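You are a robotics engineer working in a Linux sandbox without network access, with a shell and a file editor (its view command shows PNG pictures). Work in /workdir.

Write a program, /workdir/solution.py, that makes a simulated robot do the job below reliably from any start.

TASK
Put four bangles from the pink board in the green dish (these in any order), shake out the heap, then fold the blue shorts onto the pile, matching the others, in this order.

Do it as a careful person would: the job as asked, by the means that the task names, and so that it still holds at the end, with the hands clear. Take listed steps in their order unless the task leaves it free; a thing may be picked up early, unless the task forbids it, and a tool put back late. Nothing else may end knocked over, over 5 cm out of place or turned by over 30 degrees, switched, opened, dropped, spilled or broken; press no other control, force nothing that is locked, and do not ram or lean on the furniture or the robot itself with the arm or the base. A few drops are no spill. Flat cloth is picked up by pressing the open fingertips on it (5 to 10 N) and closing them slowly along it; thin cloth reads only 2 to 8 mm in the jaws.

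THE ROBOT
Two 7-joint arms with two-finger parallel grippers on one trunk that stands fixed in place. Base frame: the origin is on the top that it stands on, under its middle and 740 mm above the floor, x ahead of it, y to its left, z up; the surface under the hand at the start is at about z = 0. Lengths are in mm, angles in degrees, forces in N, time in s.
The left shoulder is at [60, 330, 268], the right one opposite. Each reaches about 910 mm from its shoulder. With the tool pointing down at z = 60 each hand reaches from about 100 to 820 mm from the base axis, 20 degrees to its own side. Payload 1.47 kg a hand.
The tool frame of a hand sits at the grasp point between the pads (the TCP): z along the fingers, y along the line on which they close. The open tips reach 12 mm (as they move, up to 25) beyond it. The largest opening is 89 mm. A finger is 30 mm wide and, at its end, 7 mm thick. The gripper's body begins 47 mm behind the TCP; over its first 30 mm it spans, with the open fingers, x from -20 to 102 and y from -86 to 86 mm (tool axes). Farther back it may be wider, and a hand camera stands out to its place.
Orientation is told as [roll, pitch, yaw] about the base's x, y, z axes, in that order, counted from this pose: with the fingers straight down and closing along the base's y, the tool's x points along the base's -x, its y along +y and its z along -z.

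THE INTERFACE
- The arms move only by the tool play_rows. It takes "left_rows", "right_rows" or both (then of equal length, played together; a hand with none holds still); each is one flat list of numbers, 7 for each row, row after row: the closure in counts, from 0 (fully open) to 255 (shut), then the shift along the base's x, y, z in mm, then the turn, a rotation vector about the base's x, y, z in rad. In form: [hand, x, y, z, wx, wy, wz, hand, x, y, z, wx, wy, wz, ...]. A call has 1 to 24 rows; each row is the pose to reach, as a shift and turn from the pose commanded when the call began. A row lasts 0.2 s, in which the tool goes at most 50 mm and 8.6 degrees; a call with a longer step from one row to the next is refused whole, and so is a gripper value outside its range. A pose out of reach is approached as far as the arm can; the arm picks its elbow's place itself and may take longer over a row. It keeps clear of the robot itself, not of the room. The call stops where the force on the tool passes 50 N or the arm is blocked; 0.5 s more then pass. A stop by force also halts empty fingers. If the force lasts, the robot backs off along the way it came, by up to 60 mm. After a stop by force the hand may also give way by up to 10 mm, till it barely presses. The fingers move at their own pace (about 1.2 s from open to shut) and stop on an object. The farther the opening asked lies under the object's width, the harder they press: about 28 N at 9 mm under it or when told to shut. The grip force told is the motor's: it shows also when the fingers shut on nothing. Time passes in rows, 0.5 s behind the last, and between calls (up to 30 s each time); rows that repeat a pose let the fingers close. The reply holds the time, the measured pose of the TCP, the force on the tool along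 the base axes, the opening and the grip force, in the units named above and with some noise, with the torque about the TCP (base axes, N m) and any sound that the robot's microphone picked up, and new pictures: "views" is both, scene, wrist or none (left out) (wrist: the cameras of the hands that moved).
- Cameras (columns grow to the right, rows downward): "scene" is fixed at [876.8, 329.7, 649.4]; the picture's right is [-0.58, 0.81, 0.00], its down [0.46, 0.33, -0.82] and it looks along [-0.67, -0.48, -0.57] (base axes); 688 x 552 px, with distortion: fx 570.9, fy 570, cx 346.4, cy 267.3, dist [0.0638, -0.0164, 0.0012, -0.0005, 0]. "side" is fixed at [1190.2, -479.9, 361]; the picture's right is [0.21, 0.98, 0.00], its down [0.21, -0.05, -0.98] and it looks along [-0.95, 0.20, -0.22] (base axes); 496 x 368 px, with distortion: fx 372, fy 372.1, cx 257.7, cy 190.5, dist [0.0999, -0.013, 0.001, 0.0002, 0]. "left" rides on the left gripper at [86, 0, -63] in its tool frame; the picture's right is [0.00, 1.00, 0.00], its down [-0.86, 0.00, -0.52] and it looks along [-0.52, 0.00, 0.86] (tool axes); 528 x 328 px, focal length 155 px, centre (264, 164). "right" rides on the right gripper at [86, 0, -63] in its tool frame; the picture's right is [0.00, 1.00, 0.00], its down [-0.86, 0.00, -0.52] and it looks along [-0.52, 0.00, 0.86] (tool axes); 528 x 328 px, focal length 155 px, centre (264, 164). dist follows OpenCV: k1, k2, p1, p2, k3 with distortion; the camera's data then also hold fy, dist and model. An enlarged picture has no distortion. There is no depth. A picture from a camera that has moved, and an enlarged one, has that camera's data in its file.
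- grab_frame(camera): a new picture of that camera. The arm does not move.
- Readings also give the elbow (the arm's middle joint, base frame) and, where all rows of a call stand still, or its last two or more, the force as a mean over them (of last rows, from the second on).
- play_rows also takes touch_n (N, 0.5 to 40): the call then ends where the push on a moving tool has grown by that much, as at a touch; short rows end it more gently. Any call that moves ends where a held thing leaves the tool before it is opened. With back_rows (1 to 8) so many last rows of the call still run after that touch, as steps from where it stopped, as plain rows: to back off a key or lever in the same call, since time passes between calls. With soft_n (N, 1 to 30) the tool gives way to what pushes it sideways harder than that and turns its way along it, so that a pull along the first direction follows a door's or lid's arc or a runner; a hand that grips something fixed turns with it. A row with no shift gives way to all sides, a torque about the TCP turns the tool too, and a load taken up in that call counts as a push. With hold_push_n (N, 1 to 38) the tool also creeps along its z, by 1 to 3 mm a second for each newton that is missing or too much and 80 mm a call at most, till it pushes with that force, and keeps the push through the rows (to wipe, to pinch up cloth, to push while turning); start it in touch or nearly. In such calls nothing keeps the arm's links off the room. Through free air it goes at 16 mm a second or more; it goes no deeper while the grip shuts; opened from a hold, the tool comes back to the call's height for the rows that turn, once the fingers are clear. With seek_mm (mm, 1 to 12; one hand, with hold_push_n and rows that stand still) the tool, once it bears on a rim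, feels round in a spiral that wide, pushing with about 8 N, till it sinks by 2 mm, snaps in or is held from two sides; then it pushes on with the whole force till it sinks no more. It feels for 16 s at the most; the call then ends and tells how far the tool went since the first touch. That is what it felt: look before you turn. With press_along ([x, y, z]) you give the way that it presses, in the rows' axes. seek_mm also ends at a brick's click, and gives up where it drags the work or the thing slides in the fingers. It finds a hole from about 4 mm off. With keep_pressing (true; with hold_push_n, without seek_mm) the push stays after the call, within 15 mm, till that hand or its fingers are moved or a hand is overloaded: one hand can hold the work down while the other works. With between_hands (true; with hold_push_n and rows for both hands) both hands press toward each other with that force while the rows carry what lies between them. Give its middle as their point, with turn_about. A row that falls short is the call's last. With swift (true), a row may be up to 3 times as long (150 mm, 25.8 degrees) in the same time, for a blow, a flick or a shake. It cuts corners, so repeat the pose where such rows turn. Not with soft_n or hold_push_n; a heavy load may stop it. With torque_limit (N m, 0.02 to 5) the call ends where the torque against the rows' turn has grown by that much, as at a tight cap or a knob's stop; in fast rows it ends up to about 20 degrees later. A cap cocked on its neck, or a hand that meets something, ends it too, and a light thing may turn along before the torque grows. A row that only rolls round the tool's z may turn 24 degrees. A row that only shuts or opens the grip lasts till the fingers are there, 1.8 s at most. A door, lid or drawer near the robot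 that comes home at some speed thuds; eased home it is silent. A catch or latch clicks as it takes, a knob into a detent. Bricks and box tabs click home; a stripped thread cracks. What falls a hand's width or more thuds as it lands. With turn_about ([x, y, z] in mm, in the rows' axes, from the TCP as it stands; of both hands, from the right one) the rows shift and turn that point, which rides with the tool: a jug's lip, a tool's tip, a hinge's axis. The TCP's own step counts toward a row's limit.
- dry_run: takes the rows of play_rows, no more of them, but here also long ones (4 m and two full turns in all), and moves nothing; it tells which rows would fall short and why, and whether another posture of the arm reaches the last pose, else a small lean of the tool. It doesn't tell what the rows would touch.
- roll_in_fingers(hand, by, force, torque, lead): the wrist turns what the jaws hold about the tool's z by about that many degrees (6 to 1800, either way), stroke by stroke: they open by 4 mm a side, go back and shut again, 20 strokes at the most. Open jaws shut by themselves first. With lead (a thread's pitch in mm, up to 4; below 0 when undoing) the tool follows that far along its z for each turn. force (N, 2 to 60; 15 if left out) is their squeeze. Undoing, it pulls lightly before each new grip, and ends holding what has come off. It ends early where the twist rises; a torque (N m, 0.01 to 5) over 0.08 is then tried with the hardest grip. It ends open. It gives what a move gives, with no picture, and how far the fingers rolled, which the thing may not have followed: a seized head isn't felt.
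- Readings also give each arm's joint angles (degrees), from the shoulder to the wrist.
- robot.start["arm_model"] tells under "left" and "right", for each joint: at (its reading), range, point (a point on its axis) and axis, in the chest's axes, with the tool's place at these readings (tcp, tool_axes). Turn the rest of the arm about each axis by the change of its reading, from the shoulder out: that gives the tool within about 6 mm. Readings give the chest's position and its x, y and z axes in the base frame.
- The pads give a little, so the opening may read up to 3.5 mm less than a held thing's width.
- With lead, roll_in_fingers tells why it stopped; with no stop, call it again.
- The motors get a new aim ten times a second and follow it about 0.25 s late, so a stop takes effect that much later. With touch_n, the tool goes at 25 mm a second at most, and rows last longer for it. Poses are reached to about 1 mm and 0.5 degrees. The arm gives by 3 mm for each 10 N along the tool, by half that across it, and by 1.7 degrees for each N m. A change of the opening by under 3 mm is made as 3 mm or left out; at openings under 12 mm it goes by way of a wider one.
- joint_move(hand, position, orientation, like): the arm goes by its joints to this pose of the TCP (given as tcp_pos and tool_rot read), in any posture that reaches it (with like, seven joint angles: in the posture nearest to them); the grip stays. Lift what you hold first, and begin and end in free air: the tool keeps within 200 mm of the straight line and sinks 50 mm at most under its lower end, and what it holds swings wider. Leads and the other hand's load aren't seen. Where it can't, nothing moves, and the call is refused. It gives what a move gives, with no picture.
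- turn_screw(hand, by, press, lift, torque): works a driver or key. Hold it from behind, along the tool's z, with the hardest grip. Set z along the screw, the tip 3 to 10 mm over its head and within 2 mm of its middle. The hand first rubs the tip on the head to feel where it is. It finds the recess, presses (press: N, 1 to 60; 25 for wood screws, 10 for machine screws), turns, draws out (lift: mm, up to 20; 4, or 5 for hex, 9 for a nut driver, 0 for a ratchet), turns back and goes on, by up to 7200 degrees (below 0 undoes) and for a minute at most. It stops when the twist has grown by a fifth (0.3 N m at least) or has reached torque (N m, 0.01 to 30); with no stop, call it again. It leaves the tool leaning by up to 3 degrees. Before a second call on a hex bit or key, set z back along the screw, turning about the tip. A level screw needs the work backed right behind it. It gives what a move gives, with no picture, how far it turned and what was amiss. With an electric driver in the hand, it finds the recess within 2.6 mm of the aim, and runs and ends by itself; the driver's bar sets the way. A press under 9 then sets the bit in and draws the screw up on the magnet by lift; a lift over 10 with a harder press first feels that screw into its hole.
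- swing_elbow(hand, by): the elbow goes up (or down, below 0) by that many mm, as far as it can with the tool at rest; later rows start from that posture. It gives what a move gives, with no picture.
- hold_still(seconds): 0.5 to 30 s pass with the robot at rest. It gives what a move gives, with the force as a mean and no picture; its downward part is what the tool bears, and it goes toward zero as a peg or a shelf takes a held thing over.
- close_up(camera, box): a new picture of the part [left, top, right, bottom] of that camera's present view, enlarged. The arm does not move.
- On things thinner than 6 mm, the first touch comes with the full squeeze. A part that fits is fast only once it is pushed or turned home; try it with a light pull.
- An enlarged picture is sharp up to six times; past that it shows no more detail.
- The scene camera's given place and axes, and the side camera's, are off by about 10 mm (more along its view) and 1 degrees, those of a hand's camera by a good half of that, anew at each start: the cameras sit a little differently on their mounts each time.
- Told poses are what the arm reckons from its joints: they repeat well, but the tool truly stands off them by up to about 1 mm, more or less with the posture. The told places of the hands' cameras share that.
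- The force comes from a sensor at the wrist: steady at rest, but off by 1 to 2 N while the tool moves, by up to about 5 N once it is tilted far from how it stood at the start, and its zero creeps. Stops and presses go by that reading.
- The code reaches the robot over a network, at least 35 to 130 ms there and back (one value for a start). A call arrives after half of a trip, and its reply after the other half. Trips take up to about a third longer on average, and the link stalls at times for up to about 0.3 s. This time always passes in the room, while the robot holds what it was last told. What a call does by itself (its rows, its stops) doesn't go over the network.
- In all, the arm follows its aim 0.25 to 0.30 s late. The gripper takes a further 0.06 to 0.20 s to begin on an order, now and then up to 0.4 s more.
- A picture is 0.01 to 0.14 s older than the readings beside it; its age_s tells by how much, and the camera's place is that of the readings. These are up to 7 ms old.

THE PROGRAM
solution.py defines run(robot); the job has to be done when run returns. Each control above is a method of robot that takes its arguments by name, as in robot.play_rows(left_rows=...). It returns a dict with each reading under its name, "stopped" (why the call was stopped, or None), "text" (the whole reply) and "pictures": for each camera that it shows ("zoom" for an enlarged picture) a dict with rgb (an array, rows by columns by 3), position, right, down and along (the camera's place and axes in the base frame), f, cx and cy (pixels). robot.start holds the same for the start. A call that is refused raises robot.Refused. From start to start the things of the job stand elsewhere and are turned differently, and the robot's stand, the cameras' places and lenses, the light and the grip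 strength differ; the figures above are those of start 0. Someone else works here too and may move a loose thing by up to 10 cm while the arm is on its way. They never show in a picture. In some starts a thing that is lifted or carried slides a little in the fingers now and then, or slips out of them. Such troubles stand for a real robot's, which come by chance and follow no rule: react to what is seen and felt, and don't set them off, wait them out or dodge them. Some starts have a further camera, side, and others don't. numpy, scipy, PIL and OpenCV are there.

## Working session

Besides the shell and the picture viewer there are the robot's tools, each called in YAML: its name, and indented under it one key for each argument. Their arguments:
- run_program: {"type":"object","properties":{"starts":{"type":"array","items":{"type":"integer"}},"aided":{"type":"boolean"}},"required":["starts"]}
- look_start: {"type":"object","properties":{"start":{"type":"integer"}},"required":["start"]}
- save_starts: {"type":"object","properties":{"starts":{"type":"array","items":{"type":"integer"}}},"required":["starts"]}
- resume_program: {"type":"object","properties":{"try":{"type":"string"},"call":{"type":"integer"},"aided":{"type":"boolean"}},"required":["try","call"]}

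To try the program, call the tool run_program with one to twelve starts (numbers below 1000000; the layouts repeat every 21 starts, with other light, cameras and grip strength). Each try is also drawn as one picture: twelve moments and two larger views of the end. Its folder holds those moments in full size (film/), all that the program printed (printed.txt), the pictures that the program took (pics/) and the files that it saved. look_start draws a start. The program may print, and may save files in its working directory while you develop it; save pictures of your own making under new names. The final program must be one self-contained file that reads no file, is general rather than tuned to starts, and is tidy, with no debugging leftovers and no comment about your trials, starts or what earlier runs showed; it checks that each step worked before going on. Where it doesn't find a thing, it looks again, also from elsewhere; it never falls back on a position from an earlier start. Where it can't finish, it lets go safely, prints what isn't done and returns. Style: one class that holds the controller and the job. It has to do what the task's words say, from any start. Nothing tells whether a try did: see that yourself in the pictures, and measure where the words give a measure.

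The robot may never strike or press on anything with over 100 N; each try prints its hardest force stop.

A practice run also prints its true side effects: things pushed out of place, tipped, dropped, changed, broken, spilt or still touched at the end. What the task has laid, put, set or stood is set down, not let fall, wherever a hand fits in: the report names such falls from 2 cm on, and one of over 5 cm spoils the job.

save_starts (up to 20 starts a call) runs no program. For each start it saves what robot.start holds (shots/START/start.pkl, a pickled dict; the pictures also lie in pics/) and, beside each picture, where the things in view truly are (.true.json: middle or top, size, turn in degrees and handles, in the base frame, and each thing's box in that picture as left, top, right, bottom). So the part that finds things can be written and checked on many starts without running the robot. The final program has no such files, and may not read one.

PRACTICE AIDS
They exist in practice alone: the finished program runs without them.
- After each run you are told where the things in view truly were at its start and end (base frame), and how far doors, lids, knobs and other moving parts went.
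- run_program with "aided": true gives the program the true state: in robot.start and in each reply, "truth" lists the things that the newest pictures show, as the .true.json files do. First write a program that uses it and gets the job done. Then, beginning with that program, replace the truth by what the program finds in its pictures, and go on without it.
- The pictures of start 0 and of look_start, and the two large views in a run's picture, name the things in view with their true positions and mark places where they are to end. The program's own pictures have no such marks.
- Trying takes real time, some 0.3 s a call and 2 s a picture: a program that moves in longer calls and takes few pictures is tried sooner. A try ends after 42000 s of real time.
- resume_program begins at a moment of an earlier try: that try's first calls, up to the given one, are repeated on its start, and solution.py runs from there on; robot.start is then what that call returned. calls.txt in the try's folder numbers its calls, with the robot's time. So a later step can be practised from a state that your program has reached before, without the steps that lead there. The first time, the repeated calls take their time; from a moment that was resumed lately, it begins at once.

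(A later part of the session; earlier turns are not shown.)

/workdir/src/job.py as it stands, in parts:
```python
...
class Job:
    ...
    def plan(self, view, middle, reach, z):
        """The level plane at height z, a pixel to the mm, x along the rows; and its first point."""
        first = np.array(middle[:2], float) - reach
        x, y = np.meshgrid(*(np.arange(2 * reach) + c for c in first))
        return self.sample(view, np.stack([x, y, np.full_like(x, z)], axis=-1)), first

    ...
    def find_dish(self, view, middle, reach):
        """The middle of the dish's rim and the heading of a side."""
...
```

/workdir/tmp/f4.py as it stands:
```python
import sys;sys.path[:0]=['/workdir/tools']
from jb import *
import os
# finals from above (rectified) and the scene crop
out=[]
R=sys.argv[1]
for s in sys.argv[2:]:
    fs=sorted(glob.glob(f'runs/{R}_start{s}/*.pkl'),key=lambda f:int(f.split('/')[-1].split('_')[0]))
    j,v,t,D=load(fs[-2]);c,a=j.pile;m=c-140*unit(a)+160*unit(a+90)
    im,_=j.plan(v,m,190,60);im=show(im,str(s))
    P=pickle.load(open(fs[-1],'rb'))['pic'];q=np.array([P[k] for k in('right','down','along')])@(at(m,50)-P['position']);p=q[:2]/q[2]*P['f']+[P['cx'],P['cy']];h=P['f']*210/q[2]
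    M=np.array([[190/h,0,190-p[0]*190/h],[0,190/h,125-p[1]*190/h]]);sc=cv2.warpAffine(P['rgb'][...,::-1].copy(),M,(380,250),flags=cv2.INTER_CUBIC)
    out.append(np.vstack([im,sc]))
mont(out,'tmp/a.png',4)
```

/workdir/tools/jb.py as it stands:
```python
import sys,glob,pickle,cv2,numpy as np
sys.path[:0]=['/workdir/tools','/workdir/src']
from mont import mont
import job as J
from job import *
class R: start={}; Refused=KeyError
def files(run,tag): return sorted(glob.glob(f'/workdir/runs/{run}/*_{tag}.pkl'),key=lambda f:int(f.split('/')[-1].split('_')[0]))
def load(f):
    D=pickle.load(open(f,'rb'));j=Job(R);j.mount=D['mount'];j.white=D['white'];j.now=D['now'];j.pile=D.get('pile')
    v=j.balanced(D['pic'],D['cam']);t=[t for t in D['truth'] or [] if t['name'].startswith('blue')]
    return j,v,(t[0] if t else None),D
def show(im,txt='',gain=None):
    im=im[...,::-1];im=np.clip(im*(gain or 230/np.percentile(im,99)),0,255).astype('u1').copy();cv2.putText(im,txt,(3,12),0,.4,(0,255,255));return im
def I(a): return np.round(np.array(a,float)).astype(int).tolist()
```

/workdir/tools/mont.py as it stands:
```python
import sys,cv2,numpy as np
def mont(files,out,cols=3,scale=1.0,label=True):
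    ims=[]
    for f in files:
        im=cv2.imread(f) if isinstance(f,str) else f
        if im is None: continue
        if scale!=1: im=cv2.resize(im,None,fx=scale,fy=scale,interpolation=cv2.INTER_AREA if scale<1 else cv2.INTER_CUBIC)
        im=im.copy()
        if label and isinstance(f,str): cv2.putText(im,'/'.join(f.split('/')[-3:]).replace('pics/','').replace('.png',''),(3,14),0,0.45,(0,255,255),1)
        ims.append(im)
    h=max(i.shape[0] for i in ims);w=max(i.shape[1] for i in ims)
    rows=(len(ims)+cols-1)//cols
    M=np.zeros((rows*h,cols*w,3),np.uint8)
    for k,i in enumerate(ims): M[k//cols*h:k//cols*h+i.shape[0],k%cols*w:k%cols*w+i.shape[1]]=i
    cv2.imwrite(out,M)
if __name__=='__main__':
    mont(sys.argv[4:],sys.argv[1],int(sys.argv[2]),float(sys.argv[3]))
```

run_program:
  starts: [39,40,44,45,47,48,49,50,51,53,55,56]

```text
start 39: the program ran to its end; ended at 298 s after 194 calls; force stops 0; side effects: none; picture: runs/062_start39/film.png
truly, at the start (base frame, mm): bangle middle [539.0, -202.0, 15.0], turned -90.0 degrees; keep dish top [497.0, 21.0, 10.0], turned 90.0 degrees; bangle middle [534.0, -119.0, 15.0], turned -90.0 degrees; bangle middle [443.0, -331.0, 9.0], turned 77.0 degrees; bangle middle [448.0, -116.0, 15.0], turned -90.0 degrees; blue denim shorts middle [151.0, -845.0, 33.0], its own corners (two of the hem, then the upper outer ends) [[59.0, -872.0, 1.0], [173.0, -905.0, 1.0], [206.0, -847.0, 3.0], [65.0, -737.0, 6.0]], the middle of its top edge [227.0, -772.0, 1.0], 24% lying open; green dish middle [497.0, 21.0, 19.0], turned 90.0 degrees; pink board middle [345.0, -67.0, 3.0], turned 90.0 degrees; folded cream shorts middle [259.0, -59.0, 34.0], turned 91.0 degrees; folded black shorts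 middle [269.0, -58.0, 15.0], turned 88.0 degrees; yellow small plug middle [341.0, 295.0, 6.0], turned 90.0 degrees; yellow lead middle [459.0, 325.0, 2.0]
truly, at the end (base frame, mm): bangle middle [529.0, 51.0, 19.0], turned -91.0 degrees; keep dish top [497.0, 21.0, 10.0], turned 90.0 degrees; bangle middle [466.0, 51.0, 19.0], turned -85.0 degrees; bangle middle [530.0, -11.0, 19.0], turned -96.0 degrees; bangle middle [467.0, -11.0, 19.0], turned 83.0 degrees; blue denim shorts middle [263.0, -79.0, 56.0], its own corners (two of the hem, then the upper outer ends) [[167.0, 68.0, 66.0], [200.0, 49.0, 46.0], [146.0, -27.0, 99.0], [128.0, -43.0, 71.0]], the middle of its top edge [133.0, -188.0, 63.0], 29% lying open; folded cream shorts middle [259.0, -60.0, 34.0], turned 91.0 degrees; folded black shorts middle [269.0, -58.0, 15.0], turned 88.0 degrees; yellow wide plug middle [340.0, 355.0, 6.0], turned 90.0 degrees; yellow small plug middle [341.0, 295.0, 6.0], turned 90.0 degrees; white small plug middle [339.0, 409.0, 6.0], turned 90.0 degrees; white wide plug middle [340.0, 469.0, 6.0], turned 90.0 degrees; yellow lead middle [459.0, 325.0, 2.0]; pink board middle [345.0, -67.0, 3.0], turned 90.0 degrees; white lead middle [460.0, 439.0, 2.0]

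start 40: the program ran to its end; ended at 311 s after 193 calls; force stops 0; side effects: none; picture: runs/062_start40/film.png
truly, at the start (base frame, mm): bangle middle [524.0, -32.0, 15.0], turned -90.0 degrees; keep dish top [486.0, 108.0, 10.0], turned 90.0 degrees; bangle middle [399.0, -304.0, 9.0], turned 61.0 degrees; bangle middle [528.0, -115.0, 15.0], turned -90.0 degrees; bangle middle [438.0, -30.0, 15.0], turned -90.0 degrees; blue denim shorts middle [224.0, -784.0, 33.0], its own corners (two of the hem, then the upper outer ends) [[132.0, -810.0, 1.0], [245.0, -844.0, 1.0], [279.0, -787.0, 3.0], [140.0, -675.0, 6.0]], the middle of its top edge [300.0, -712.0, 1.0], 24% lying open; folded cream shorts middle [248.0, 26.0, 34.0], turned 91.0 degrees; folded black shorts middle [258.0, 28.0, 15.0], turned 88.0 degrees; pink board middle [334.0, 19.0, 3.0], turned 90.0 degrees; green dish middle [486.0, 108.0, 19.0], turned 90.0 degrees
truly, at the end (base frame, mm): bangle middle [519.0, 140.0, 19.0], turned -91.0 degrees; keep dish top [486.0, 108.0, 10.0], turned 90.0 degrees; bangle middle [456.0, 140.0, 19.0], turned -88.0 degrees; bangle middle [520.0, 78.0, 19.0], turned -87.0 degrees; bangle middle [456.0, 78.0, 19.0], turned 64.0 degrees; blue denim shorts middle [257.0, 6.0, 57.0], its own corners (two of the hem, then the upper outer ends) [[179.0, 156.0, 74.0], [206.0, 159.0, 45.0], [130.0, 63.0, 79.0], [106.0, 20.0, 53.0]], the middle of its top edge [132.0, -110.0, 76.0], 29% lying open; folded cream shorts middle [248.0, 26.0, 34.0], turned 91.0 degrees; folded black shorts middle [258.0, 28.0, 15.0], turned 88.0 degrees; yellow small plug middle [341.0, 345.0, 6.0], turned 90.0 degrees; yellow wide plug middle [340.0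, 405.0, 6.0], turned 90.0 degrees; white small plug middle [339.0, 459.0, 6.0], turned 90.0 degrees; pink board middle [334.0, 19.0, 3.0], turned 90.0 degrees; yellow lead middle [459.0, 375.0, 2.0]; white wide plug middle [340.0, 519.0, 6.0], turned 90.0 degrees; white lead middle [460.0, 489.0, 2.0]

start 44: the program ran to its end; ended at 310 s after 197 calls; force stops 0; side effects: none; picture: runs/062_start44/film.png
truly, at the start (base frame, mm): bangle middle [571.0, -136.0, 15.0], turned -28.0 degrees; keep dish top [486.0, -1.0, 10.0], turned 91.0 degrees; bangle middle [531.0, -223.0, 15.0], turned -89.0 degrees; bangle middle [472.0, -364.0, 9.0], turned -30.0 degrees; bangle middle [439.0, -139.0, 15.0], turned -89.0 degrees; blue denim shorts middle [248.0, -807.0, 33.0], its own corners (two of the hem, then the upper outer ends) [[186.0, -879.0, 1.0], [300.0, -845.0, 1.0], [296.0, -778.0, 3.0], [117.0, -763.0, 6.0]], the middle of its top edge [272.0, -704.0, 1.0], 24% lying open; green dish middle [486.0, -1.0, 19.0], turned 91.0 degrees; pink board middle [335.0, -92.0, 3.0], turned 91.0 degrees; folded cream shorts middle [249.0, -86.0, 34.0], turned 92.0 degrees; folded black shorts middle [259.0, -83.0, 15.0], turned 89.0 degrees
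truly, at the end (base frame, mm): bangle middle [517.0, 31.0, 19.0], turned -133.0 degrees; keep dish top [486.0, -1.0, 10.0], turned 91.0 degrees; bangle middle [455.0, 31.0, 19.0], turned -26.0 degrees; bangle middle [519.0, -31.0, 19.0], turned -87.0 degrees; bangle middle [456.0, -33.0, 19.0], turned -25.0 degrees; blue denim shorts middle [256.0, -102.0, 56.0], its own corners (two of the hem, then the upper outer ends) [[175.0, 45.0, 83.0], [183.0, 39.0, 51.0], [136.0, -46.0, 94.0], [110.0, -77.0, 47.0]], the middle of its top edge [120.0, -214.0, 59.0], 29% lying open; folded cream shorts middle [249.0, -86.0, 34.0], turned 92.0 degrees; folded black shorts middle [259.0, -83.0, 15.0], turned 89.0 degrees; yellow wide plug middle [340.0, 355.0, 6.0], turned 90.0 degrees; yellow small plug middle [341.0, 295.0, 6.0], turned 90.0 degrees; white small plug middle [339.0, 409.0, 6.0], turned 90.0 degrees; yellow lead middle [459.0, 325.0, 2.0]; white wide plug middle [340.0, 469.0, 6.0], turned 90.0 degrees; pink board middle [335.0, -93.0, 3.0], turned 91.0 degrees; white lead middle [460.0, 439.0, 2.0]
truly, parts that move: pink mailer left front ear turns from 90 (shut) to 0 (open) degrees: -0 at the start, -0 to -0 on the way, -0 at the end; pink mailer front wall turns from 90 (shut) to 0 (open) degrees: 0 at the start, 0 to 0 on the way, 0 at the end; pink mailer right front ear turns from 90 (shut) to 0 (open) degrees: -0 at the start, -0 to -0 on the way, -0 at the end; pink mailer left outer wall turns from 90 (shut) to 0 (open) degrees: 0 at the start, 0 to 0 on the way, 0 at the end; pink mailer left wall top turns from 90 (shut) to 0 (open) degrees: 0 at the start, 0 to 0 on the way, 0 at the end; pink mailer left inner wall turns from 90 (shut) to 0 (open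) degrees: 0 at the start, 0 to 0 on the way, 0 at the end

start 45: the program ran to its end; ended at 387 s after 221 calls; force stops 0; side effects: none; picture: runs/062_start45/film.png
truly, at the start (base frame, mm): bangle middle [527.0, -122.0, 15.0], turned 119.0 degrees; keep dish top [482.0, 121.0, 10.0], turned 87.0 degrees; bangle middle [543.0, -23.0, 15.0], turned 15.0 degrees; bangle middle [427.0, -14.0, 15.0], turned -93.0 degrees; bangle middle [426.0, -96.0, 15.0], turned -93.0 degrees; blue denim shorts middle [143.0, -727.0, 33.0], its own corners (two of the hem, then the upper outer ends) [[99.0, -812.0, 2.0], [201.0, -752.0, 1.0], [182.0, -689.0, 3.0], [5.0, -715.0, 6.0]], the middle of its top edge [142.0, -622.0, 1.0], 24% lying open; folded cream shorts middle [241.0, 52.0, 34.0], turned 88.0 degrees; pink board middle [326.0, 40.0, 3.0], turned 87.0 degrees; folded black shorts middle [249.0, 50.0, 15.0], turned 85.0 degrees; green dish middle [482.0, 121.0, 19.0], turned 87.0 degrees
truly, at the end (base frame, mm): bangle middle [518.0, 148.0, 19.0], turned 163.0 degrees; keep dish top [482.0, 121.0, 10.0], turned 87.0 degrees; bangle middle [456.0, 152.0, 19.0], turned 17.0 degrees; bangle middle [514.0, 86.0, 19.0], turned -50.0 degrees; bangle middle [452.0, 90.0, 19.0], turned 118.0 degrees; blue denim shorts middle [245.0, 32.0, 56.0], its own corners (two of the hem, then the upper outer ends) [[175.0, 172.0, 84.0], [196.0, 172.0, 45.0], [127.0, 79.0, 93.0], [90.0, 66.0, 62.0]], the middle of its top edge [101.0, -60.0, 61.0], 29% lying open; folded cream shorts middle [241.0, 52.0, 34.0], turned 88.0 degrees; folded black shorts middle [249.0, 50.0, 15.0], turned 85.0 degrees; yellow small plug middle [341.0, 395.0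, 6.0], turned 90.0 degrees; yellow wide plug middle [340.0, 455.0, 6.0], turned 90.0 degrees; pink board middle [326.0, 40.0, 3.0], turned 87.0 degrees; yellow lead middle [459.0, 425.0, 2.0]; white small plug middle [339.0, 509.0, 6.0], turned 90.0 degrees; white wide plug middle [340.0, 569.0, 6.0], turned 90.0 degrees; green dish middle [482.0, 121.0, 19.0], turned 87.0 degrees
truly, parts that move: pink mailer front wall turns from 90 (shut) to 0 (open) degrees: 0 at the start, 0 to 0 on the way, 0 at the end; pink mailer left front ear turns from 90 (shut) to 0 (open) degrees: -0 at the start, -0 to -0 on the way, -0 at the end; pink mailer right front ear turns from 90 (shut) to 0 (open) degrees: -0 at the start, -0 to -0 on the way, -0 at the end; pink mailer left outer wall turns from 90 (shut) to 0 (open) degrees: 0 at the start, 0 to 0 on the way, 0 at the end; pink mailer left wall top turns from 90 (shut) to 0 (open) degrees: 0 at the start, 0 to 0 on the way, 0 at the end; pink mailer right outer wall turns from 90 (shut) to 0 (open) degrees: 0 at the start, 0 to 0 on the way, 0 at the end; pink mailer left inner wall turns from 90 (shut) to 0 (open) degrees: 0 at the start, 0 to 0 on the way, 0 at the end

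start 47: the program ran to its end; ended at 1795 s after 982 calls; force stops 0; side effects: none; picture: runs/062_start47/film.png
truly, at the start (base frame, mm): bangle middle [516.0, 38.0, 15.0], turned -89.0 degrees; keep dish top [477.0, 178.0, 10.0], turned 91.0 degrees; bangle middle [522.0, -45.0, 15.0], turned -89.0 degrees; bangle middle [401.0, -269.0, 9.0], turned 169.0 degrees; bangle middle [430.0, 39.0, 15.0], turned -89.0 degrees; blue denim shorts middle [173.0, -789.0, 27.0], its own corners (two of the hem, then the upper outer ends) [[86.0, -826.0, -1.0], [205.0, -830.0, -14.0], [229.0, -781.0, 3.0], [72.0, -692.0, 6.0]], the middle of its top edge [237.0, -703.0, 1.0], 23% lying open; pink board middle [326.0, 86.0, 3.0], turned 91.0 degrees; green dish middle [477.0, 178.0, 19.0], turned 91.0 degrees; folded cream shorts middle [240.0, 92.0, 34.0], turned 92.0 degrees; folded black shorts middle [249.0, 95.0, 15.0], turned 89.0 degrees
truly, at the end (base frame, mm): bangle middle [509.0, 208.0, 19.0], turned -89.0 degrees; keep dish top [477.0, 178.0, 10.0], turned 91.0 degrees; bangle middle [447.0, 208.0, 19.0], turned -87.0 degrees; bangle middle [509.0, 146.0, 19.0], turned -92.0 degrees; bangle middle [447.0, 146.0, 19.0], turned 174.0 degrees; blue denim shorts middle [248.0, 71.0, 58.0], its own corners (two of the hem, then the upper outer ends) [[154.0, 226.0, 51.0], [189.0, 221.0, 46.0], [119.0, 123.0, 74.0], [115.0, 85.0, 54.0]], the middle of its top edge [120.0, -38.0, 68.0], 28% lying open; folded cream shorts middle [240.0, 92.0, 34.0], turned 92.0 degrees; folded black shorts middle [249.0, 95.0, 15.0], turned 89.0 degrees; yellow small plug middle [341.0, 395.0, 6.0], turned 90.0 degrees; yellow wide plug middle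 [340.0, 455.0, 6.0], turned 90.0 degrees; pink board middle [326.0, 86.0, 3.0], turned 91.0 degrees; yellow lead middle [459.0, 425.0, 2.0]; white small plug middle [339.0, 509.0, 6.0], turned 90.0 degrees; green dish middle [477.0, 178.0, 19.0], turned 91.0 degrees; white wide plug middle [340.0, 569.0, 6.0], turned 90.0 degrees
truly, parts that move: pink mailer front wall turns from 90 (shut) to 0 (open) degrees: 0 at the start, 0 to 0 on the way, 0 at the end; pink mailer right front ear turns from 90 (shut) to 0 (open) degrees: -0 at the start, -0 to -0 on the way, -0 at the end; pink mailer left front ear turns from 90 (shut) to 0 (open) degrees: -0 at the start, -0 to -0 on the way, -0 at the end; pink mailer left inner wall turns from 90 (shut) to 0 (open) degrees: 0 at the start, 0 to 0 on the way, 0 at the end; pink mailer left outer wall turns from 90 (shut) to 0 (open) degrees: 0 at the start, 0 to 0 on the way, 0 at the end; pink mailer right outer wall turns from 90 (shut) to 0 (open) degrees: 0 at the start, 0 to 0 on the way, 0 at the end; pink mailer right inner wall turns from 90 (shut) to 0 (open) degrees: 0 at the start, 0 to 0 on the way, 0 at the end

start 48: the program ran to its end; ended at 358 s after 233 calls; force stops 0; side effects: none; picture: runs/062_start48/film.png
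truly, at the start (base frame, mm): bangle middle [564.0, 55.0, 15.0], turned 175.0 degrees; keep dish top [479.0, 171.0, 10.0], turned 93.0 degrees; bangle middle [533.0, -50.0, 15.0], turned -87.0 degrees; bangle middle [414.0, -273.0, 9.0], turned -2.0 degrees; bangle middle [438.0, 31.0, 15.0], turned -87.0 degrees; blue denim shorts middle [98.0, -720.0, 33.0], its own corners (two of the hem, then the upper outer ends) [[54.0, -805.0, 1.0], [156.0, -746.0, 1.0], [137.0, -682.0, 3.0], [-40.0, -708.0, 6.0]], the middle of its top edge [97.0, -615.0, 1.0], 24% lying open; folded cream shorts middle [245.0, 77.0, 34.0], turned 94.0 degrees; pink board middle [331.0, 74.0, 3.0], turned 93.0 degrees; folded black shorts middle [254.0, 83.0, 15.0], turned 91.0 degrees; green dish middle [479.0, 171.0, 19.0], turned 93.0 degrees
truly, at the end (base frame, mm): bangle middle [507.0, 205.0, 19.0], turned 174.0 degrees; keep dish top [479.0, 171.0, 10.0], turned 93.0 degrees; bangle middle [448.0, 140.0, 19.0], turned -83.0 degrees; bangle middle [445.0, 201.0, 19.0], turned -84.0 degrees; bangle middle [510.0, 143.0, 19.0], turned 0.0 degrees; blue denim shorts middle [253.0, 65.0, 56.0], its own corners (two of the hem, then the upper outer ends) [[153.0, 206.0, 68.0], [185.0, 206.0, 45.0], [135.0, 122.0, 80.0], [115.0, 90.0, 55.0]], the middle of its top edge [131.0, -53.0, 67.0], 29% lying open; folded cream shorts middle [245.0, 77.0, 34.0], turned 94.0 degrees; folded black shorts middle [254.0, 83.0, 15.0], turned 91.0 degrees; yellow small plug middle [341.0, 395.0, 6.0], turned 90.0 degrees; yellow wide plug middle [340.0, 455.0, 6.0], turned 90.0 degrees; pink board middle [331.0, 74.0, 3.0], turned 93.0 degrees; yellow lead middle [459.0, 425.0, 2.0]; white small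 plug middle [339.0, 509.0, 6.0], turned 90.0 degrees; green dish middle [479.0, 171.0, 19.0], turned 93.0 degrees; white wide plug middle [340.0, 569.0, 6.0], turned 90.0 degrees

start 49: the program ran to its end; ended at 387 s after 219 calls; force stops 0; side effects: none; picture: runs/062_start49/film.png
truly, at the start (base frame, mm): bangle middle [428.0, -74.0, 15.0], turned -92.0 degrees; keep dish top [480.0, 144.0, 10.0], turned 88.0 degrees; bangle middle [536.0, -79.0, 15.0], turned 91.0 degrees; bangle middle [427.0, 8.0, 15.0], turned -92.0 degrees; bangle middle [526.0, 16.0, 15.0], turned -70.0 degrees; blue denim shorts middle [166.0, -776.0, 30.0], its own corners (two of the hem, then the upper outer ends) [[79.0, -813.0, 2.0], [196.0, -830.0, -5.0], [221.0, -770.0, 3.0], [67.0, -679.0, 6.0]], the middle of its top edge [232.0, -693.0, 1.0], 24% lying open; folded cream shorts middle [240.0, 70.0, 34.0], turned 89.0 degrees; pink board middle [325.0, 60.0, 3.0], turned 88.0 degrees; folded black shorts middle [249.0, 70.0, 15.0], turned 87.0 degrees; green dish middle [480.0, 144.0, 19.0], turned 88.0 degrees
truly, at the end (base frame, mm): bangle middle [513.0, 172.0, 19.0], turned -71.0 degrees; keep dish top [480.0, 144.0, 10.0], turned 88.0 degrees; bangle middle [450.0, 176.0, 19.0], turned -105.0 degrees; bangle middle [510.0, 110.0, 19.0], turned -50.0 degrees; bangle middle [448.0, 114.0, 19.0], turned 83.0 degrees; blue denim shorts middle [244.0, 51.0, 57.0], its own corners (two of the hem, then the upper outer ends) [[159.0, 212.0, 65.0], [204.0, 208.0, 45.0], [127.0, 96.0, 99.0], [113.0, 95.0, 69.0]], the middle of its top edge [111.0, -68.0, 68.0], 29% lying open; folded cream shorts middle [240.0, 70.0, 34.0], turned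 89.0 degrees; folded black shorts middle [249.0, 70.0, 15.0], turned 87.0 degrees; yellow small plug middle [341.0, 395.0, 6.0], turned 90.0 degrees; yellow wide plug middle [340.0, 455.0, 6.0], turned 90.0 degrees; pink board middle [325.0, 60.0, 3.0], turned 88.0 degrees; yellow lead middle [459.0, 425.0, 2.0]; white small plug middle [339.0, 509.0, 6.0], turned 90.0 degrees; green dish middle [480.0, 144.0, 19.0], turned 88.0 degrees; white wide plug middle [340.0, 569.0, 6.0], turned 90.0 degrees

start 50: the program ran to its end; ended at 389 s after 241 calls; force stops 0; side effects: none; picture: runs/062_start50/film.png
truly, at the start (base frame, mm): bangle middle [426.0, -56.0, 15.0], turned -84.0 degrees; keep dish top [459.0, 86.0, 10.0], turned 96.0 degrees; bangle middle [517.0, -38.0, 15.0], turned -74.0 degrees; bangle middle [544.0, -143.0, 15.0], turned 36.0 degrees; bangle middle [395.0, -342.0, 9.0], turned -135.0 degrees; blue denim shorts middle [107.0, -794.0, 33.0], its own corners (two of the hem, then the upper outer ends) [[29.0, -850.0, 1.0], [147.0, -843.0, 1.0], [159.0, -777.0, 3.0], [-11.0, -721.0, 6.0]], the middle of its top edge [153.0, -700.0, 1.0], 24% lying open; folded cream shorts middle [232.0, -22.0, 34.0], turned 98.0 degrees; folded black shorts middle [240.0, -19.0, 15.0], turned 95.0 degrees; pink board middle [318.0, -20.0, 3.0], turned 96.0 degrees; green dish middle [459.0, 86.0, 19.0], turned 96.0 degrees
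truly, at the end (base frame, mm): bangle middle [487.0, 122.0, 19.0], turned -67.0 degrees; keep dish top [459.0, 86.0, 10.0], turned 96.0 degrees; bangle middle [432.0, 53.0, 19.0], turned -87.0 degrees; bangle middle [425.0, 115.0, 19.0], turned 33.0 degrees; bangle middle [494.0, 59.0, 19.0], turned -129.0 degrees; blue denim shorts middle [244.0, -37.0, 57.0], its own corners (two of the hem, then the upper outer ends) [[150.0, 113.0, 54.0], [188.0, 70.0, 45.0], [132.0, 1.0, 92.0], [102.0, -27.0, 52.0]], the middle of its top edge [134.0, -173.0, 68.0], 28% lying open; folded cream shorts middle [232.0, -22.0, 34.0], turned 97.0 degrees; folded black shorts middle [240.0, -19.0, 15.0], turned 95.0 degrees; yellow wide plug middle [340.0, 355.0, 6.0], turned 90.0 degrees; yellow small plug middle [341.0, 295.0, 6.0], turned 90.0 degrees; white small plug middle [339.0, 409.0, 6.0], turned 90.0 degrees; white wide plug middle [340.0, 469.0, 6.0], turned 90.0 degrees; yellow lead middle [459.0, 325.0, 2.0]; pink board middle [318.0, -20.0, 3.0], turned 96.0 degrees; white lead middle [460.0, 439.0, 2.0]; wiring chart middle [93.0, 625.0, 172.0], turned 88.0 degrees
truly, parts that move: pink mailer front wall turns from 90 (shut) to 0 (open) degrees: 0 at the start, 0 to 0 on the way, 0 at the end; pink mailer right front ear turns from 90 (shut) to 0 (open) degrees: -0 at the start, -0 to -0 on the way, -0 at the end; pink mailer left front ear turns from 90 (shut) to 0 (open) degrees: -0 at the start, -0 to -0 on the way, -0 at the end; pink mailer left inner wall turns from 90 (shut) to 0 (open) degrees: 0 at the start, 0 to 0 on the way, 0 at the end; pink mailer left outer wall turns from 90 (shut) to 0 (open) degrees: 0 at the start, 0 to 0 on the way, 0 at the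 end

start 51: the program ran to its end; ended at 348 s after 210 calls; force stops 0; side effects: none; picture: runs/062_start51/film.png
truly, at the start (base frame, mm): bangle middle [518.0, -243.0, 9.0], turned 116.0 degrees; keep dish top [462.0, 159.0, 10.0], turned 94.0 degrees; bangle middle [425.0, 18.0, 15.0], turned -86.0 degrees; bangle middle [550.0, -99.0, 13.0], turned -110.0 degrees; bangle middle [511.0, 23.0, 15.0], turned -86.0 degrees; blue denim shorts middle [197.0, -739.0, 33.0], its own corners (two of the hem, then the upper outer ends) [[130.0, -808.0, 2.0], [246.0, -780.0, 1.0], [246.0, -714.0, 3.0], [69.0, -688.0, 6.0]], the middle of its top edge [226.0, -638.0, 1.0], 24% lying open; green dish middle [462.0, 159.0, 19.0], turned 94.0 degrees; pink board middle [318.0, 58.0, 3.0], turned 94.0 degrees; folded cream shorts middle [232.0, 58.0, 34.0], turned 96.0 degrees; folded black shorts middle [240.0, 63.0, 15.0], turned 93.0 degrees
truly, at the end (base frame, mm): bangle middle [521.0, 200.0, 19.0], turned -76.0 degrees; keep dish top [496.0, 162.0, 10.0], turned 102.0 degrees; bangle middle [468.0, 160.0, 19.0], turned -70.0 degrees; bangle middle [541.0, 143.0, 19.0], turned -102.0 degrees; bangle middle [471.0, 131.0, 31.0], turned 123.0 degrees; blue denim shorts middle [237.0, 34.0, 57.0], its own corners (two of the hem, then the upper outer ends) [[127.0, 165.0, 72.0], [160.0, 169.0, 45.0], [119.0, 80.0, 94.0], [97.0, 44.0, 70.0]], the middle of its top edge [130.0, -91.0, 64.0], 29% lying open; folded cream shorts middle [232.0, 59.0, 34.0], turned 96.0 degrees; folded black shorts middle [240.0, 63.0, 15.0], turned 93.0 degrees; yellow small plug middle [341.0, 395.0, 6.0], turned 90.0 degrees; yellow wide plug middle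 [340.0, 455.0, 6.0], turned 90.0 degrees; pink board middle [318.0, 58.0, 3.0], turned 94.0 degrees; yellow lead middle [459.0, 425.0, 2.0]; white small plug middle [339.0, 509.0, 6.0], turned 90.0 degrees; green dish middle [496.0, 162.0, 19.0], turned 102.0 degrees; white wide plug middle [340.0, 569.0, 6.0], turned 90.0 degrees

start 53: the program ran to its end; ended at 421 s after 237 calls; force stops 0; side effects: none; picture: runs/062_start53/film.png
truly, at the start (base frame, mm): bangle middle [462.0, -340.0, 9.0], turned 117.0 degrees; keep dish top [461.0, 50.0, 10.0], turned 93.0 degrees; bangle middle [547.0, -88.0, 15.0], turned -128.0 degrees; bangle middle [421.0, -91.0, 15.0], turned -87.0 degrees; bangle middle [550.0, -183.0, 15.0], turned -141.0 degrees; blue denim shorts middle [230.0, -821.0, 33.0], its own corners (two of the hem, then the upper outer ends) [[180.0, -903.0, 1.0], [286.0, -851.0, 1.0], [272.0, -786.0, 3.0], [93.0, -800.0, 6.0]], the middle of its top edge [236.0, -717.0, 1.0], 24% lying open; green dish middle [461.0, 50.0, 19.0], turned 93.0 degrees; pink board middle [315.0, -49.0, 3.0], turned 93.0 degrees; folded cream shorts middle [229.0, -47.0, 34.0], turned 95.0 degrees; folded black shorts middle [237.0, -41.0, 15.0], turned 92.0 degrees
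truly, at the end (base frame, mm): bangle middle [493.0, 82.0, 19.0], turned -131.0 degrees; keep dish top [461.0, 50.0, 10.0], turned 93.0 degrees; bangle middle [430.0, 79.0, 19.0], turned -126.0 degrees; bangle middle [496.0, 20.0, 19.0], turned -142.0 degrees; bangle middle [433.0, 16.0, 19.0], turned 122.0 degrees; blue denim shorts middle [239.0, -64.0, 56.0], its own corners (two of the hem, then the upper outer ends) [[144.0, 81.0, 70.0], [181.0, 81.0, 45.0], [111.0, -15.0, 83.0], [92.0, -63.0, 53.0]], the middle of its top edge [122.0, -191.0, 66.0], 30% lying open; folded cream shorts middle [229.0, -47.0, 34.0], turned 95.0 degrees; folded black shorts middle [237.0, -41.0, 15.0], turned 92.0 degrees; yellow wide plug middle [340.0, 355.0, 6.0], turned 90.0 degrees; yellow small plug middle [341.0, 295.0, 6.0], turned 90.0 degrees; white small plug middle [339.0, 409.0, 6.0], turned 90.0 degrees; white wide plug middle [340.0, 469.0, 6.0], turned 90.0 degrees; yellow lead middle [459.0, 325.0, 2.0]; pink board middle [315.0, -49.0, 3.0], turned 93.0 degrees; white lead middle [460.0, 439.0, 2.0]; wiring chart middle [94.0, 622.0, 172.0], turned 89.0 degrees

start 55: the program ran to its end; ended at 324 s after 197 calls; force stops 0; side effects: none; picture: runs/062_start55/film.png
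truly, at the start (base frame, mm): bangle middle [427.0, 5.0, 15.0], turned -83.0 degrees; keep dish top [458.0, 147.0, 10.0], turned 97.0 degrees; bangle middle [528.0, -69.0, 15.0], turned -83.0 degrees; bangle middle [482.0, -272.0, 9.0], turned -159.0 degrees; bangle middle [531.0, 19.0, 15.0], turned 166.0 degrees; blue denim shorts middle [137.0, -642.0, 33.0], its own corners (two of the hem, then the upper outer ends) [[80.0, -719.0, 1.0], [190.0, -677.0, 1.0], [182.0, -611.0, 3.0], [3.0, -608.0, 6.0]], the middle of its top edge [153.0, -539.0, 1.0], 24% lying open; folded cream shorts middle [232.0, 36.0, 34.0], turned 98.0 degrees; folded black shorts middle [240.0, 38.0, 15.0], turned 96.0 degrees; pink board middle [318.0, 39.0, 3.0], turned 97.0 degrees; green dish middle [458.0, 147.0, 19.0], turned 97.0 degrees
truly, at the end (base frame, mm): bangle middle [484.0, 182.0, 19.0], turned -122.0 degrees; keep dish top [458.0, 147.0, 10.0], turned 97.0 degrees; bangle middle [423.0, 174.0, 19.0], turned 170.0 degrees; bangle middle [493.0, 120.0, 19.0], turned -85.0 degrees; bangle middle [431.0, 112.0, 19.0], turned -156.0 degrees; blue denim shorts middle [246.0, 22.0, 59.0], its own corners (two of the hem, then the upper outer ends) [[137.0, 163.0, 52.0], [173.0, 146.0, 45.0], [128.0, 61.0, 87.0], [101.0, 43.0, 70.0]], the middle of its top edge [137.0, -112.0, 66.0], 27% lying open; folded cream shorts middle [232.0, 36.0, 34.0], turned 98.0 degrees; folded black shorts middle [240.0, 38.0, 15.0], turned 96.0 degrees; yellow small plug middle [341.0, 395.0, 6.0], turned 90.0 degrees; yellow wide plug middle [340.0, 455.0, 6.0], turned 90.0 degrees; pink board middle [318.0, 39.0, 3.0], turned 97.0 degrees; yellow lead middle [459.0, 425.0, 2.0]; white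 small plug middle [339.0, 509.0, 6.0], turned 90.0 degrees; green dish middle [458.0, 147.0, 19.0], turned 97.0 degrees; white wide plug middle [340.0, 569.0, 6.0], turned 90.0 degrees

start 56: the program ran to its end; ended at 371 s after 217 calls; force stops 0; side effects: none; picture: runs/062_start56/film.png
truly, at the start (base frame, mm): bangle middle [415.0, -108.0, 15.0], turned -94.0 degrees; keep dish top [472.0, 26.0, 10.0], turned 86.0 degrees; bangle middle [448.0, -338.0, 9.0], turned -88.0 degrees; bangle middle [544.0, -106.0, 15.0], turned 93.0 degrees; bangle middle [542.0, -221.0, 14.0], turned 32.0 degrees; blue denim shorts middle [122.0, -752.0, 33.0], its own corners (two of the hem, then the upper outer ends) [[52.0, -817.0, 1.0], [168.0, -797.0, 1.0], [173.0, -730.0, 3.0], [-2.0, -693.0, 6.0]], the middle of its top edge [158.0, -654.0, 1.0], 24% lying open; green dish middle [472.0, 26.0, 19.0], turned 86.0 degrees; pink board middle [315.0, -54.0, 3.0], turned 86.0 degrees; folded cream shorts middle [230.0, -41.0, 34.0], turned 87.0 degrees; folded black shorts middle [238.0, -43.0, 15.0], turned 85.0 degrees; yellow small plug middle [341.0, 295.0, 6.0], turned 90.0 degrees
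truly, at the end (base frame, mm): bangle middle [505.0, 56.0, 19.0], turned -130.0 degrees; keep dish top [472.0, 26.0, 10.0], turned 86.0 degrees; bangle middle [444.0, 60.0, 19.0], turned 98.0 degrees; bangle middle [502.0, -6.0, 19.0], turned 28.0 degrees; bangle middle [440.0, -2.0, 19.0], turned -88.0 degrees; blue denim shorts middle [239.0, -58.0, 57.0], its own corners (two of the hem, then the upper outer ends) [[169.0, 98.0, 67.0], [210.0, 96.0, 45.0], [120.0, 7.0, 82.0], [99.0, -43.0, 52.0]], the middle of its top edge [107.0, -172.0, 61.0], 29% lying open; folded cream shorts middle [230.0, -41.0, 34.0], turned 87.0 degrees; folded black shorts middle [237.0, -44.0, 15.0], turned 85.0 degrees; yellow wide plug middle [340.0, 355.0, 6.0], turned 90.0 degrees; yellow small plug middle [341.0, 295.0, 6.0], turned 90.0 degrees; white small plug middle [339.0, 409.0, 6.0], turned 90.0 degrees; white wide plug middle [340.0, 469.0, 6.0], turned 90.0 degrees; pink board middle [314.0, -54.0, 3.0], turned 86.0 degrees; yellow lead middle [459.0, 325.0, 2.0]; white lead middle [460.0, 439.0, 2.0]; wiring chart middle [95.0, 622.0, 172.0], turned 89.0 degrees
```

```bash
cd /workdir; for f in runs/062_start*/log.txt; do echo $f $(grep "halved (" $f | tail -1 | sed 's/.*0\], //') $(grep "  folded" $f | tail -1); grep "with \|Not done\|STOP" $f; done; python tmp/f4.py 062 39 40 44 45 47 48 49 50
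```

```text
runs/062_start39/log.txt [-6, 263, 275]) folded [-2, -5, 2, -20] pile [397, -218, 38] 0.3
runs/062_start40/log.txt [-5, 268, 289]) folded [2, 7, 1, -16] pile [387, -127, 38] 0.7
runs/062_start44/log.txt [-9, 269, 286]) folded [3, 2, 0, -13] pile [391, -239, 38] 1.6
runs/062_start45/log.txt [-6, 272, 285]) folded [8, 13, 1, -16] pile [373, -112, 38] -2.7
runs/062_start47/log.txt [-6, 270, 285]) folded [1, -13, 5, -18] pile [383, -63, 38] 1.8
with the shorts: the fold does not match the pile
  STOP stopped in row 20 (right hand): the arm was blocked; the commanded pose is now the measured one
with the shorts: stopped in row 20 (right hand): the arm was blocked; the commanded pose is now the measured one
  STOP stopped in row 21 (right hand): the arm was blocked (forearm on something outside); the commanded pose is now the measur
with the shorts: stopped in row 21 (right hand): the arm was blocked (forearm on something outside); the commanded pose is now the measured one
runs/062_start48/log.txt [-6, 268, 282]) folded [1, -7, -4, -9] pile [392, -70, 38] 4.6
runs/062_start49/log.txt [-9, 262, 276]) folded [7, -11, -4, -8] pile [373, -91, 38] -1.4
runs/062_start50/log.txt [-2, 267, 279]) folded [10, -2, -1, -14] pile [387, -160, 38] 7.2
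runs/062_start51/log.txt [-11, 261, 275]) folded [1, 0, 7, -21] pile [384, -85, 38] 5.3
runs/062_start53/log.txt [-4, 271, 284]) folded [5, 2, 1, -7] pile [379, -194, 38] 4.4
runs/062_start55/log.txt [-2, 269, 282]) folded [1, -5, -4, -13] pile [390, -101, 38] 7.8
runs/062_start56/log.txt [-6, 274, 286]) folded [2, -3, 1, -9] pile [359, -204, 38] -2.7
```

View /workdir/tmp/a.png

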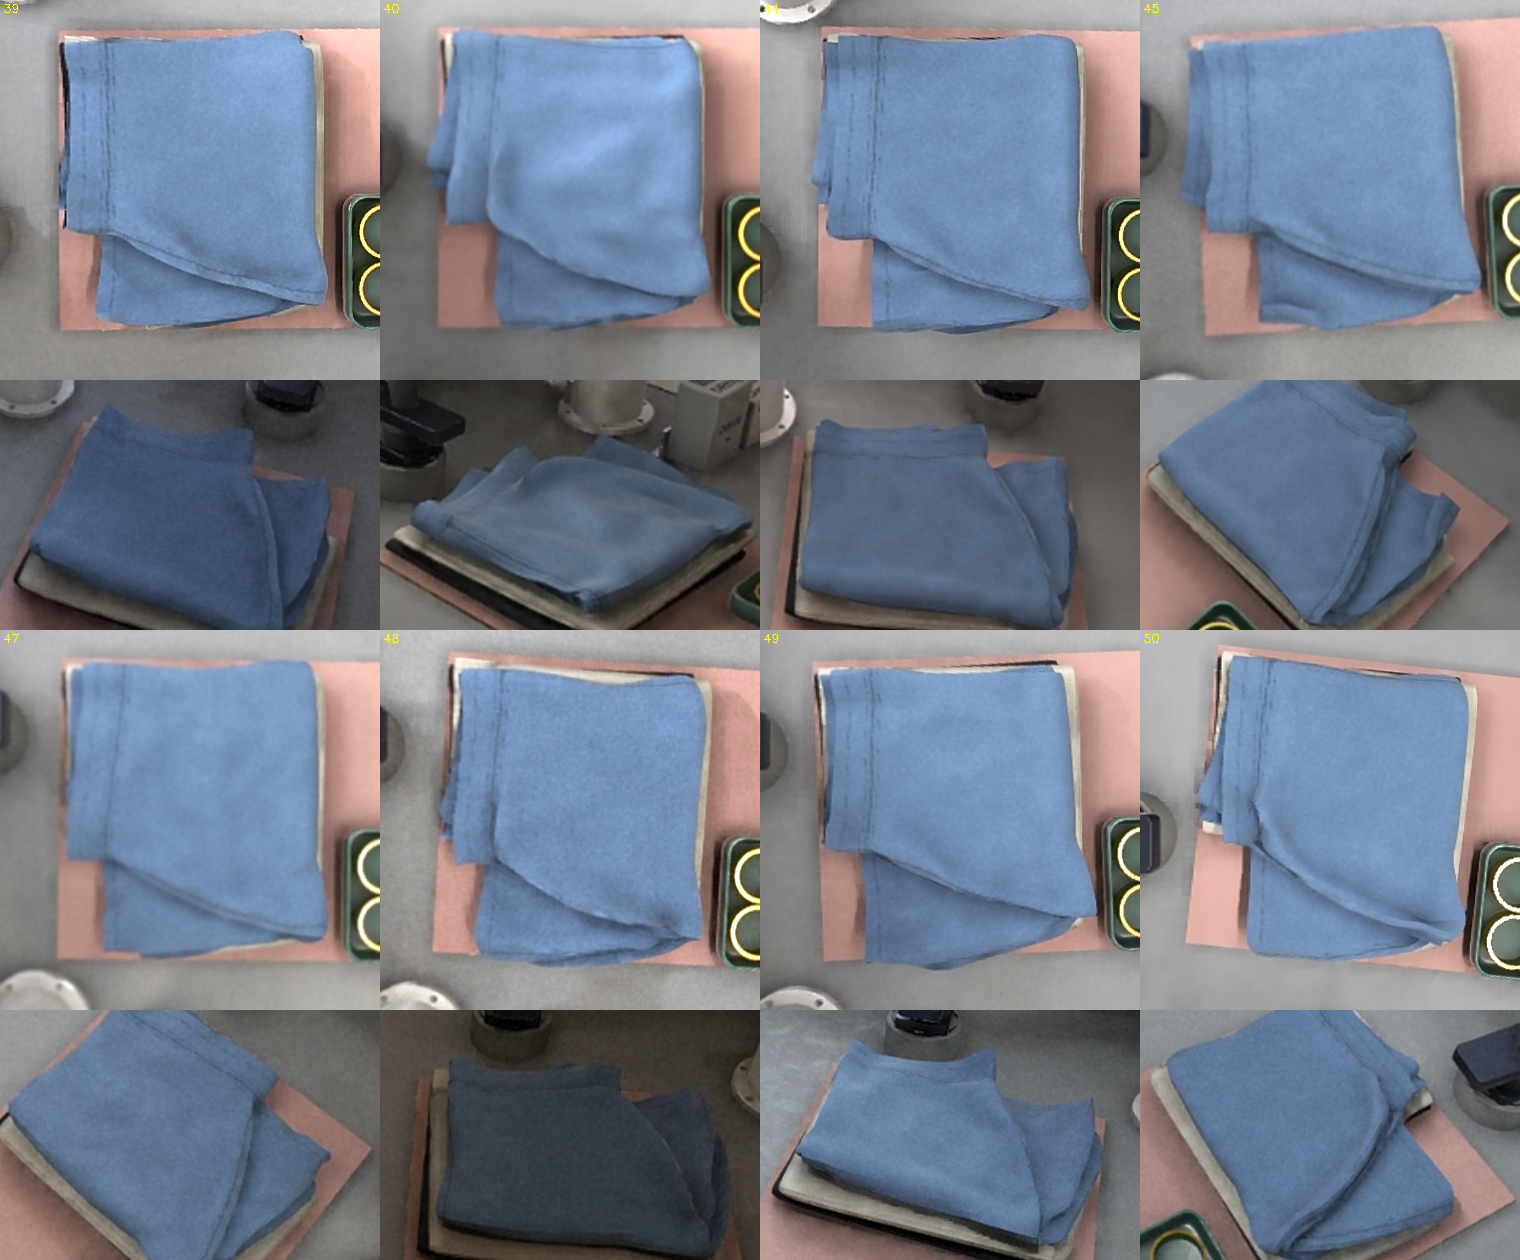

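```bash
cd /workdir; grep -n "" runs/062_start51/log.txt | sed -n '1,/store_bangles/p' | cut -c1-190 | grep -v joint_move; cat > tmp/f6.py <<'E'
import sys;sys.path[:0]=['/workdir/tools']
from jb import *
R=sys.argv[1];out=[]
fs=sorted(glob.glob(f'runs/{R}/*.pkl'),key=lambda f:int(f.split('/')[-1].split('_')[0]))
for f in fs:
    n=f.split('/')[-1][:-4]
    j,v,t,D=load(f)
    if 'set_bangle' in n or ('store_bangles' in n or 'survey' in n) and v['focal']>170:
        im,first=j.plan(v,eval(sys.argv[2]),125,18);out.append(show(im,n))
mont(out,'tmp/a.png',6)
E
python tmp/f6.py 062_start51 "(480,150)"
```

```text
3:  mount [ 0.5 -0.6 -4.6  0.  -0.   0.3] cpu 0.8
5:  dish [463, 160] stored []
6:  rings [[511, 27, 14], [552, -96, 14], [424, 21, 14], [519, -237, 14]] pile (array([383.6904428 , -85.49859505,  38.        ]), np.float64(5.276485844314251))
8:   jaws (0.0,) at [492, 2, 37] 30.2
9:   jaws (20.0,) at [476, 175, 41] 7.9
10:  dish [463, 161] stored [[29, 36]]
11:   jaws (0.0,) at [444, 0, 37] 30.2
12:   jaws (20.0,) at [448, 174, 41] 7.6
13:  dish [464, 160] stored [[-34, 31], [29, 37]]
14:   jaws (0.0,) at [532, -81, 38] 29.5
15:   jaws (20.0,) at [478, 147, 41] 7.6
16:  dish [463, 160] stored [[-35, -2], [30, 36], [35, -31]]
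17:   jaws (0.0,) at [536, -224, 31] 29.5
18:   jaws (20.0,) at [451, 145, 59] 7.6
19:  dish [463, 160] stored [[-30, -35], [34, -31], [30, 36], [-35, -1]]
20:store_bangles #97 t=118 | l p[331, 330, 380] f[0, 0, 0] g88.9/0 q[12, -39, -7, 125, -4, 94, -114] | r p[420, 108, 170] f[0, 0, 0] g88.9/0 q[31, 14, 21, 116, -8, 37, 6]
```

View /workdir/tmp/a.png

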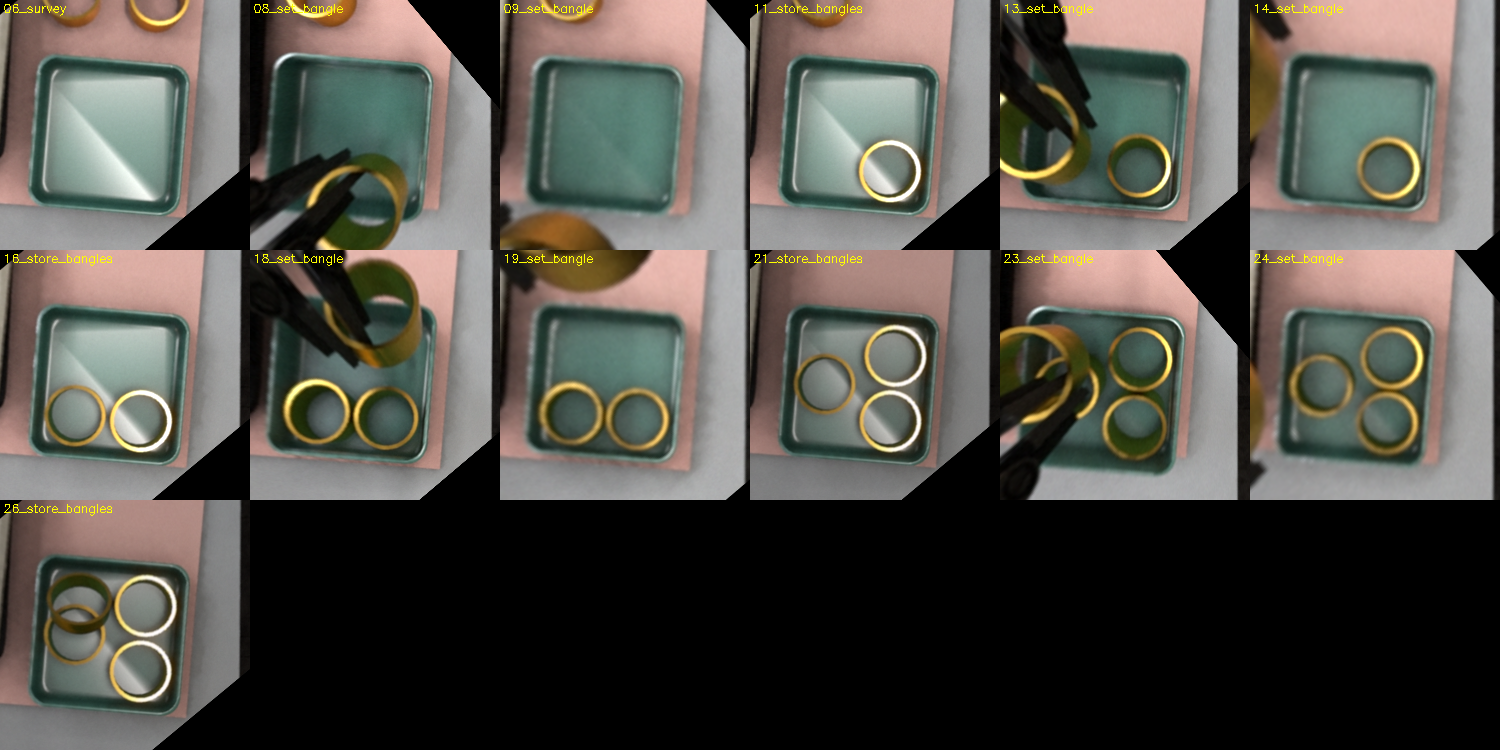

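```bash
cd /workdir; cat > tmp/f7.py <<'E'
import sys;sys.path[:0]=['/workdir/tools']
from jb import *
R=sys.argv[1];out=[]
fs=sorted(glob.glob(f'runs/{R}/*.pkl'),key=lambda f:int(f.split('/')[-1].split('_')[0]))
k=max(i for i,f in enumerate(fs) if f.endswith('take_free_corner.pkl'))
for f in fs[k+1:]:
    n=f.split('/')[-1][:-4]
    j,v,t,D=load(f)
    if D['cam']=='right' and v['focal']<170:
        im,first=j.plan(v,(400,-170),450,18);d=j.find_dish(v,(450,0),400);out.append(cv2.resize(show(im[:,150:750],n+' '+str(d and I(d[0]))),None,fx=.55,fy=.55))
mont(out,'tmp/a.png',5)
E
python tmp/f7.py 062_start51; sed -n '/take_free_corner/,$p' runs/062_start51/log.txt | grep -v joint_move | sed 's/q\[[^]]*\]//g' | cut -c1-150; python - <<'E'
import glob,re,numpy as np
E
```

```text
take_free_corner #125 t=168 | l p[386, -338, 310] f[0, 6, 1] g2.2/27  | r p[420, -420, 631] f[0, 0, -3] g7.2/25 
stretch_and_shake #130 t=178 | l p[419, -282, 529] f[1, -1, -3] g2.2/27  | r p[420, -600, 531] f[0, 5, -1] g3.6/27 
  opening #132 t=186 | l p[201, -174, 47] f[1, -4, 0] g2.2/27  | r p[188, -489, 42] f[2, 5, 0] g3.6/27 
lay_open #136 t=194 | l p[350, 130, 280] f[0, 0, 0] g88.9/0  | r p[238, -510, 191] f[0, 0, 0] g49.7/0 
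  open ([183, -341, 0], -3, [[175, 198], [272, 284]])
  gap 45 [576, -358, 0]
  opening #144 t=205 | r p[576, -358, 16] f[1, 0, 2] g87.8/1 
  opening #145 t=207 | r p[578, -358, 27] f[1, 0, 8] g33.8/2 
close_gap #147 t=210 | l p[350, 130, 280] f[0, 0, 0] g88.9/0  | r p[572, -358, 64] f[0, 0, 0] g38.5/0 
  shut #154 t=227 | l p[230, -329, 29] f[2, -1, 6] g7.2/16 
  shut #160 t=246 | r p[576, -357, 28] f[-1, 0, 7] g7.6/11 
  opening #160 t=246 | r p[576, -357, 28] f[-1, 0, 7] g7.6/11 
  shut #163 t=255 | r p[577, -356, 28] f[-2, 0, 8] g6.5/11 
  opening #163 t=255 | r p[577, -356, 28] f[-2, 0, 8] g6.5/11 
  shut #166 t=261 | r p[578, -357, 28] f[-2, 0, 6] g4.7/27 
  opening #168 t=269 | l p[232, -356, 62] f[2, 2, -1] g6.8/15  | r p[578, -391, 62] f[0, 0, 0] g4.7/27 
halve #172 t=277 | l p[350, 130, 279] f[0, 0, 0] g88.6/0  | r p[578, -451, 262] f[0, 0, 0] g29.9/0 
  halved ([464, -423, 0], [-4, 266, 280])
  opening #181 t=292 | r p[416, -498, 22] f[1, 2, 5] g80.3/2 
slide #183 t=295 | l p[350, 130, 280] f[0, 0, 0] g88.6/0  | r p[414, -500, 119] f[0, 0, 0] g88.9/0 
  halved ([445, -523, 0], [-11, 261, 275])
slide_aside #186 t=298 | l p[350, 130, 279] f[0, 0, 0] g88.6/0  | r p[322, -370, 380] f[0, 0, 0] g88.9/0 
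  shut #198 t=322 | l p[460, -312, 35] f[2, 2, 8] g14.0/23  | r p[407, -490, 33] f[0, 1, 7] g13.0/21 
  opening #202 t=336 | l p[343, 132, 70] f[-2, -2, 0] g11.9/18  | r p[344, -51, 71] f[-2, 0, 2] g11.5/17 
fold_onto_pile #205 t=343 | l p[332, 330, 380] f[0, 0, 0] g88.6/0  | r p[404, -46, 210] f[0, 0, 0] g35.6/0 
  folded [1, 0, 7, -21] pile [384, -85, 38] 5.3
fold_once #210 t=347 | l p[331, 330, 380] f[0, 0, 0] g88.6/0  | r p[183, 43, 381] f[0, 0, 0] g88.9/0 
fold_shorts #210 t=347 | l p[331, 330, 380] f[0, 0, 0] g88.6/0  | r p[183, 43, 381] f[0, 0, 0] g88.9/0 
The bangles are in the dish and the shorts lie folded on the pile.
```

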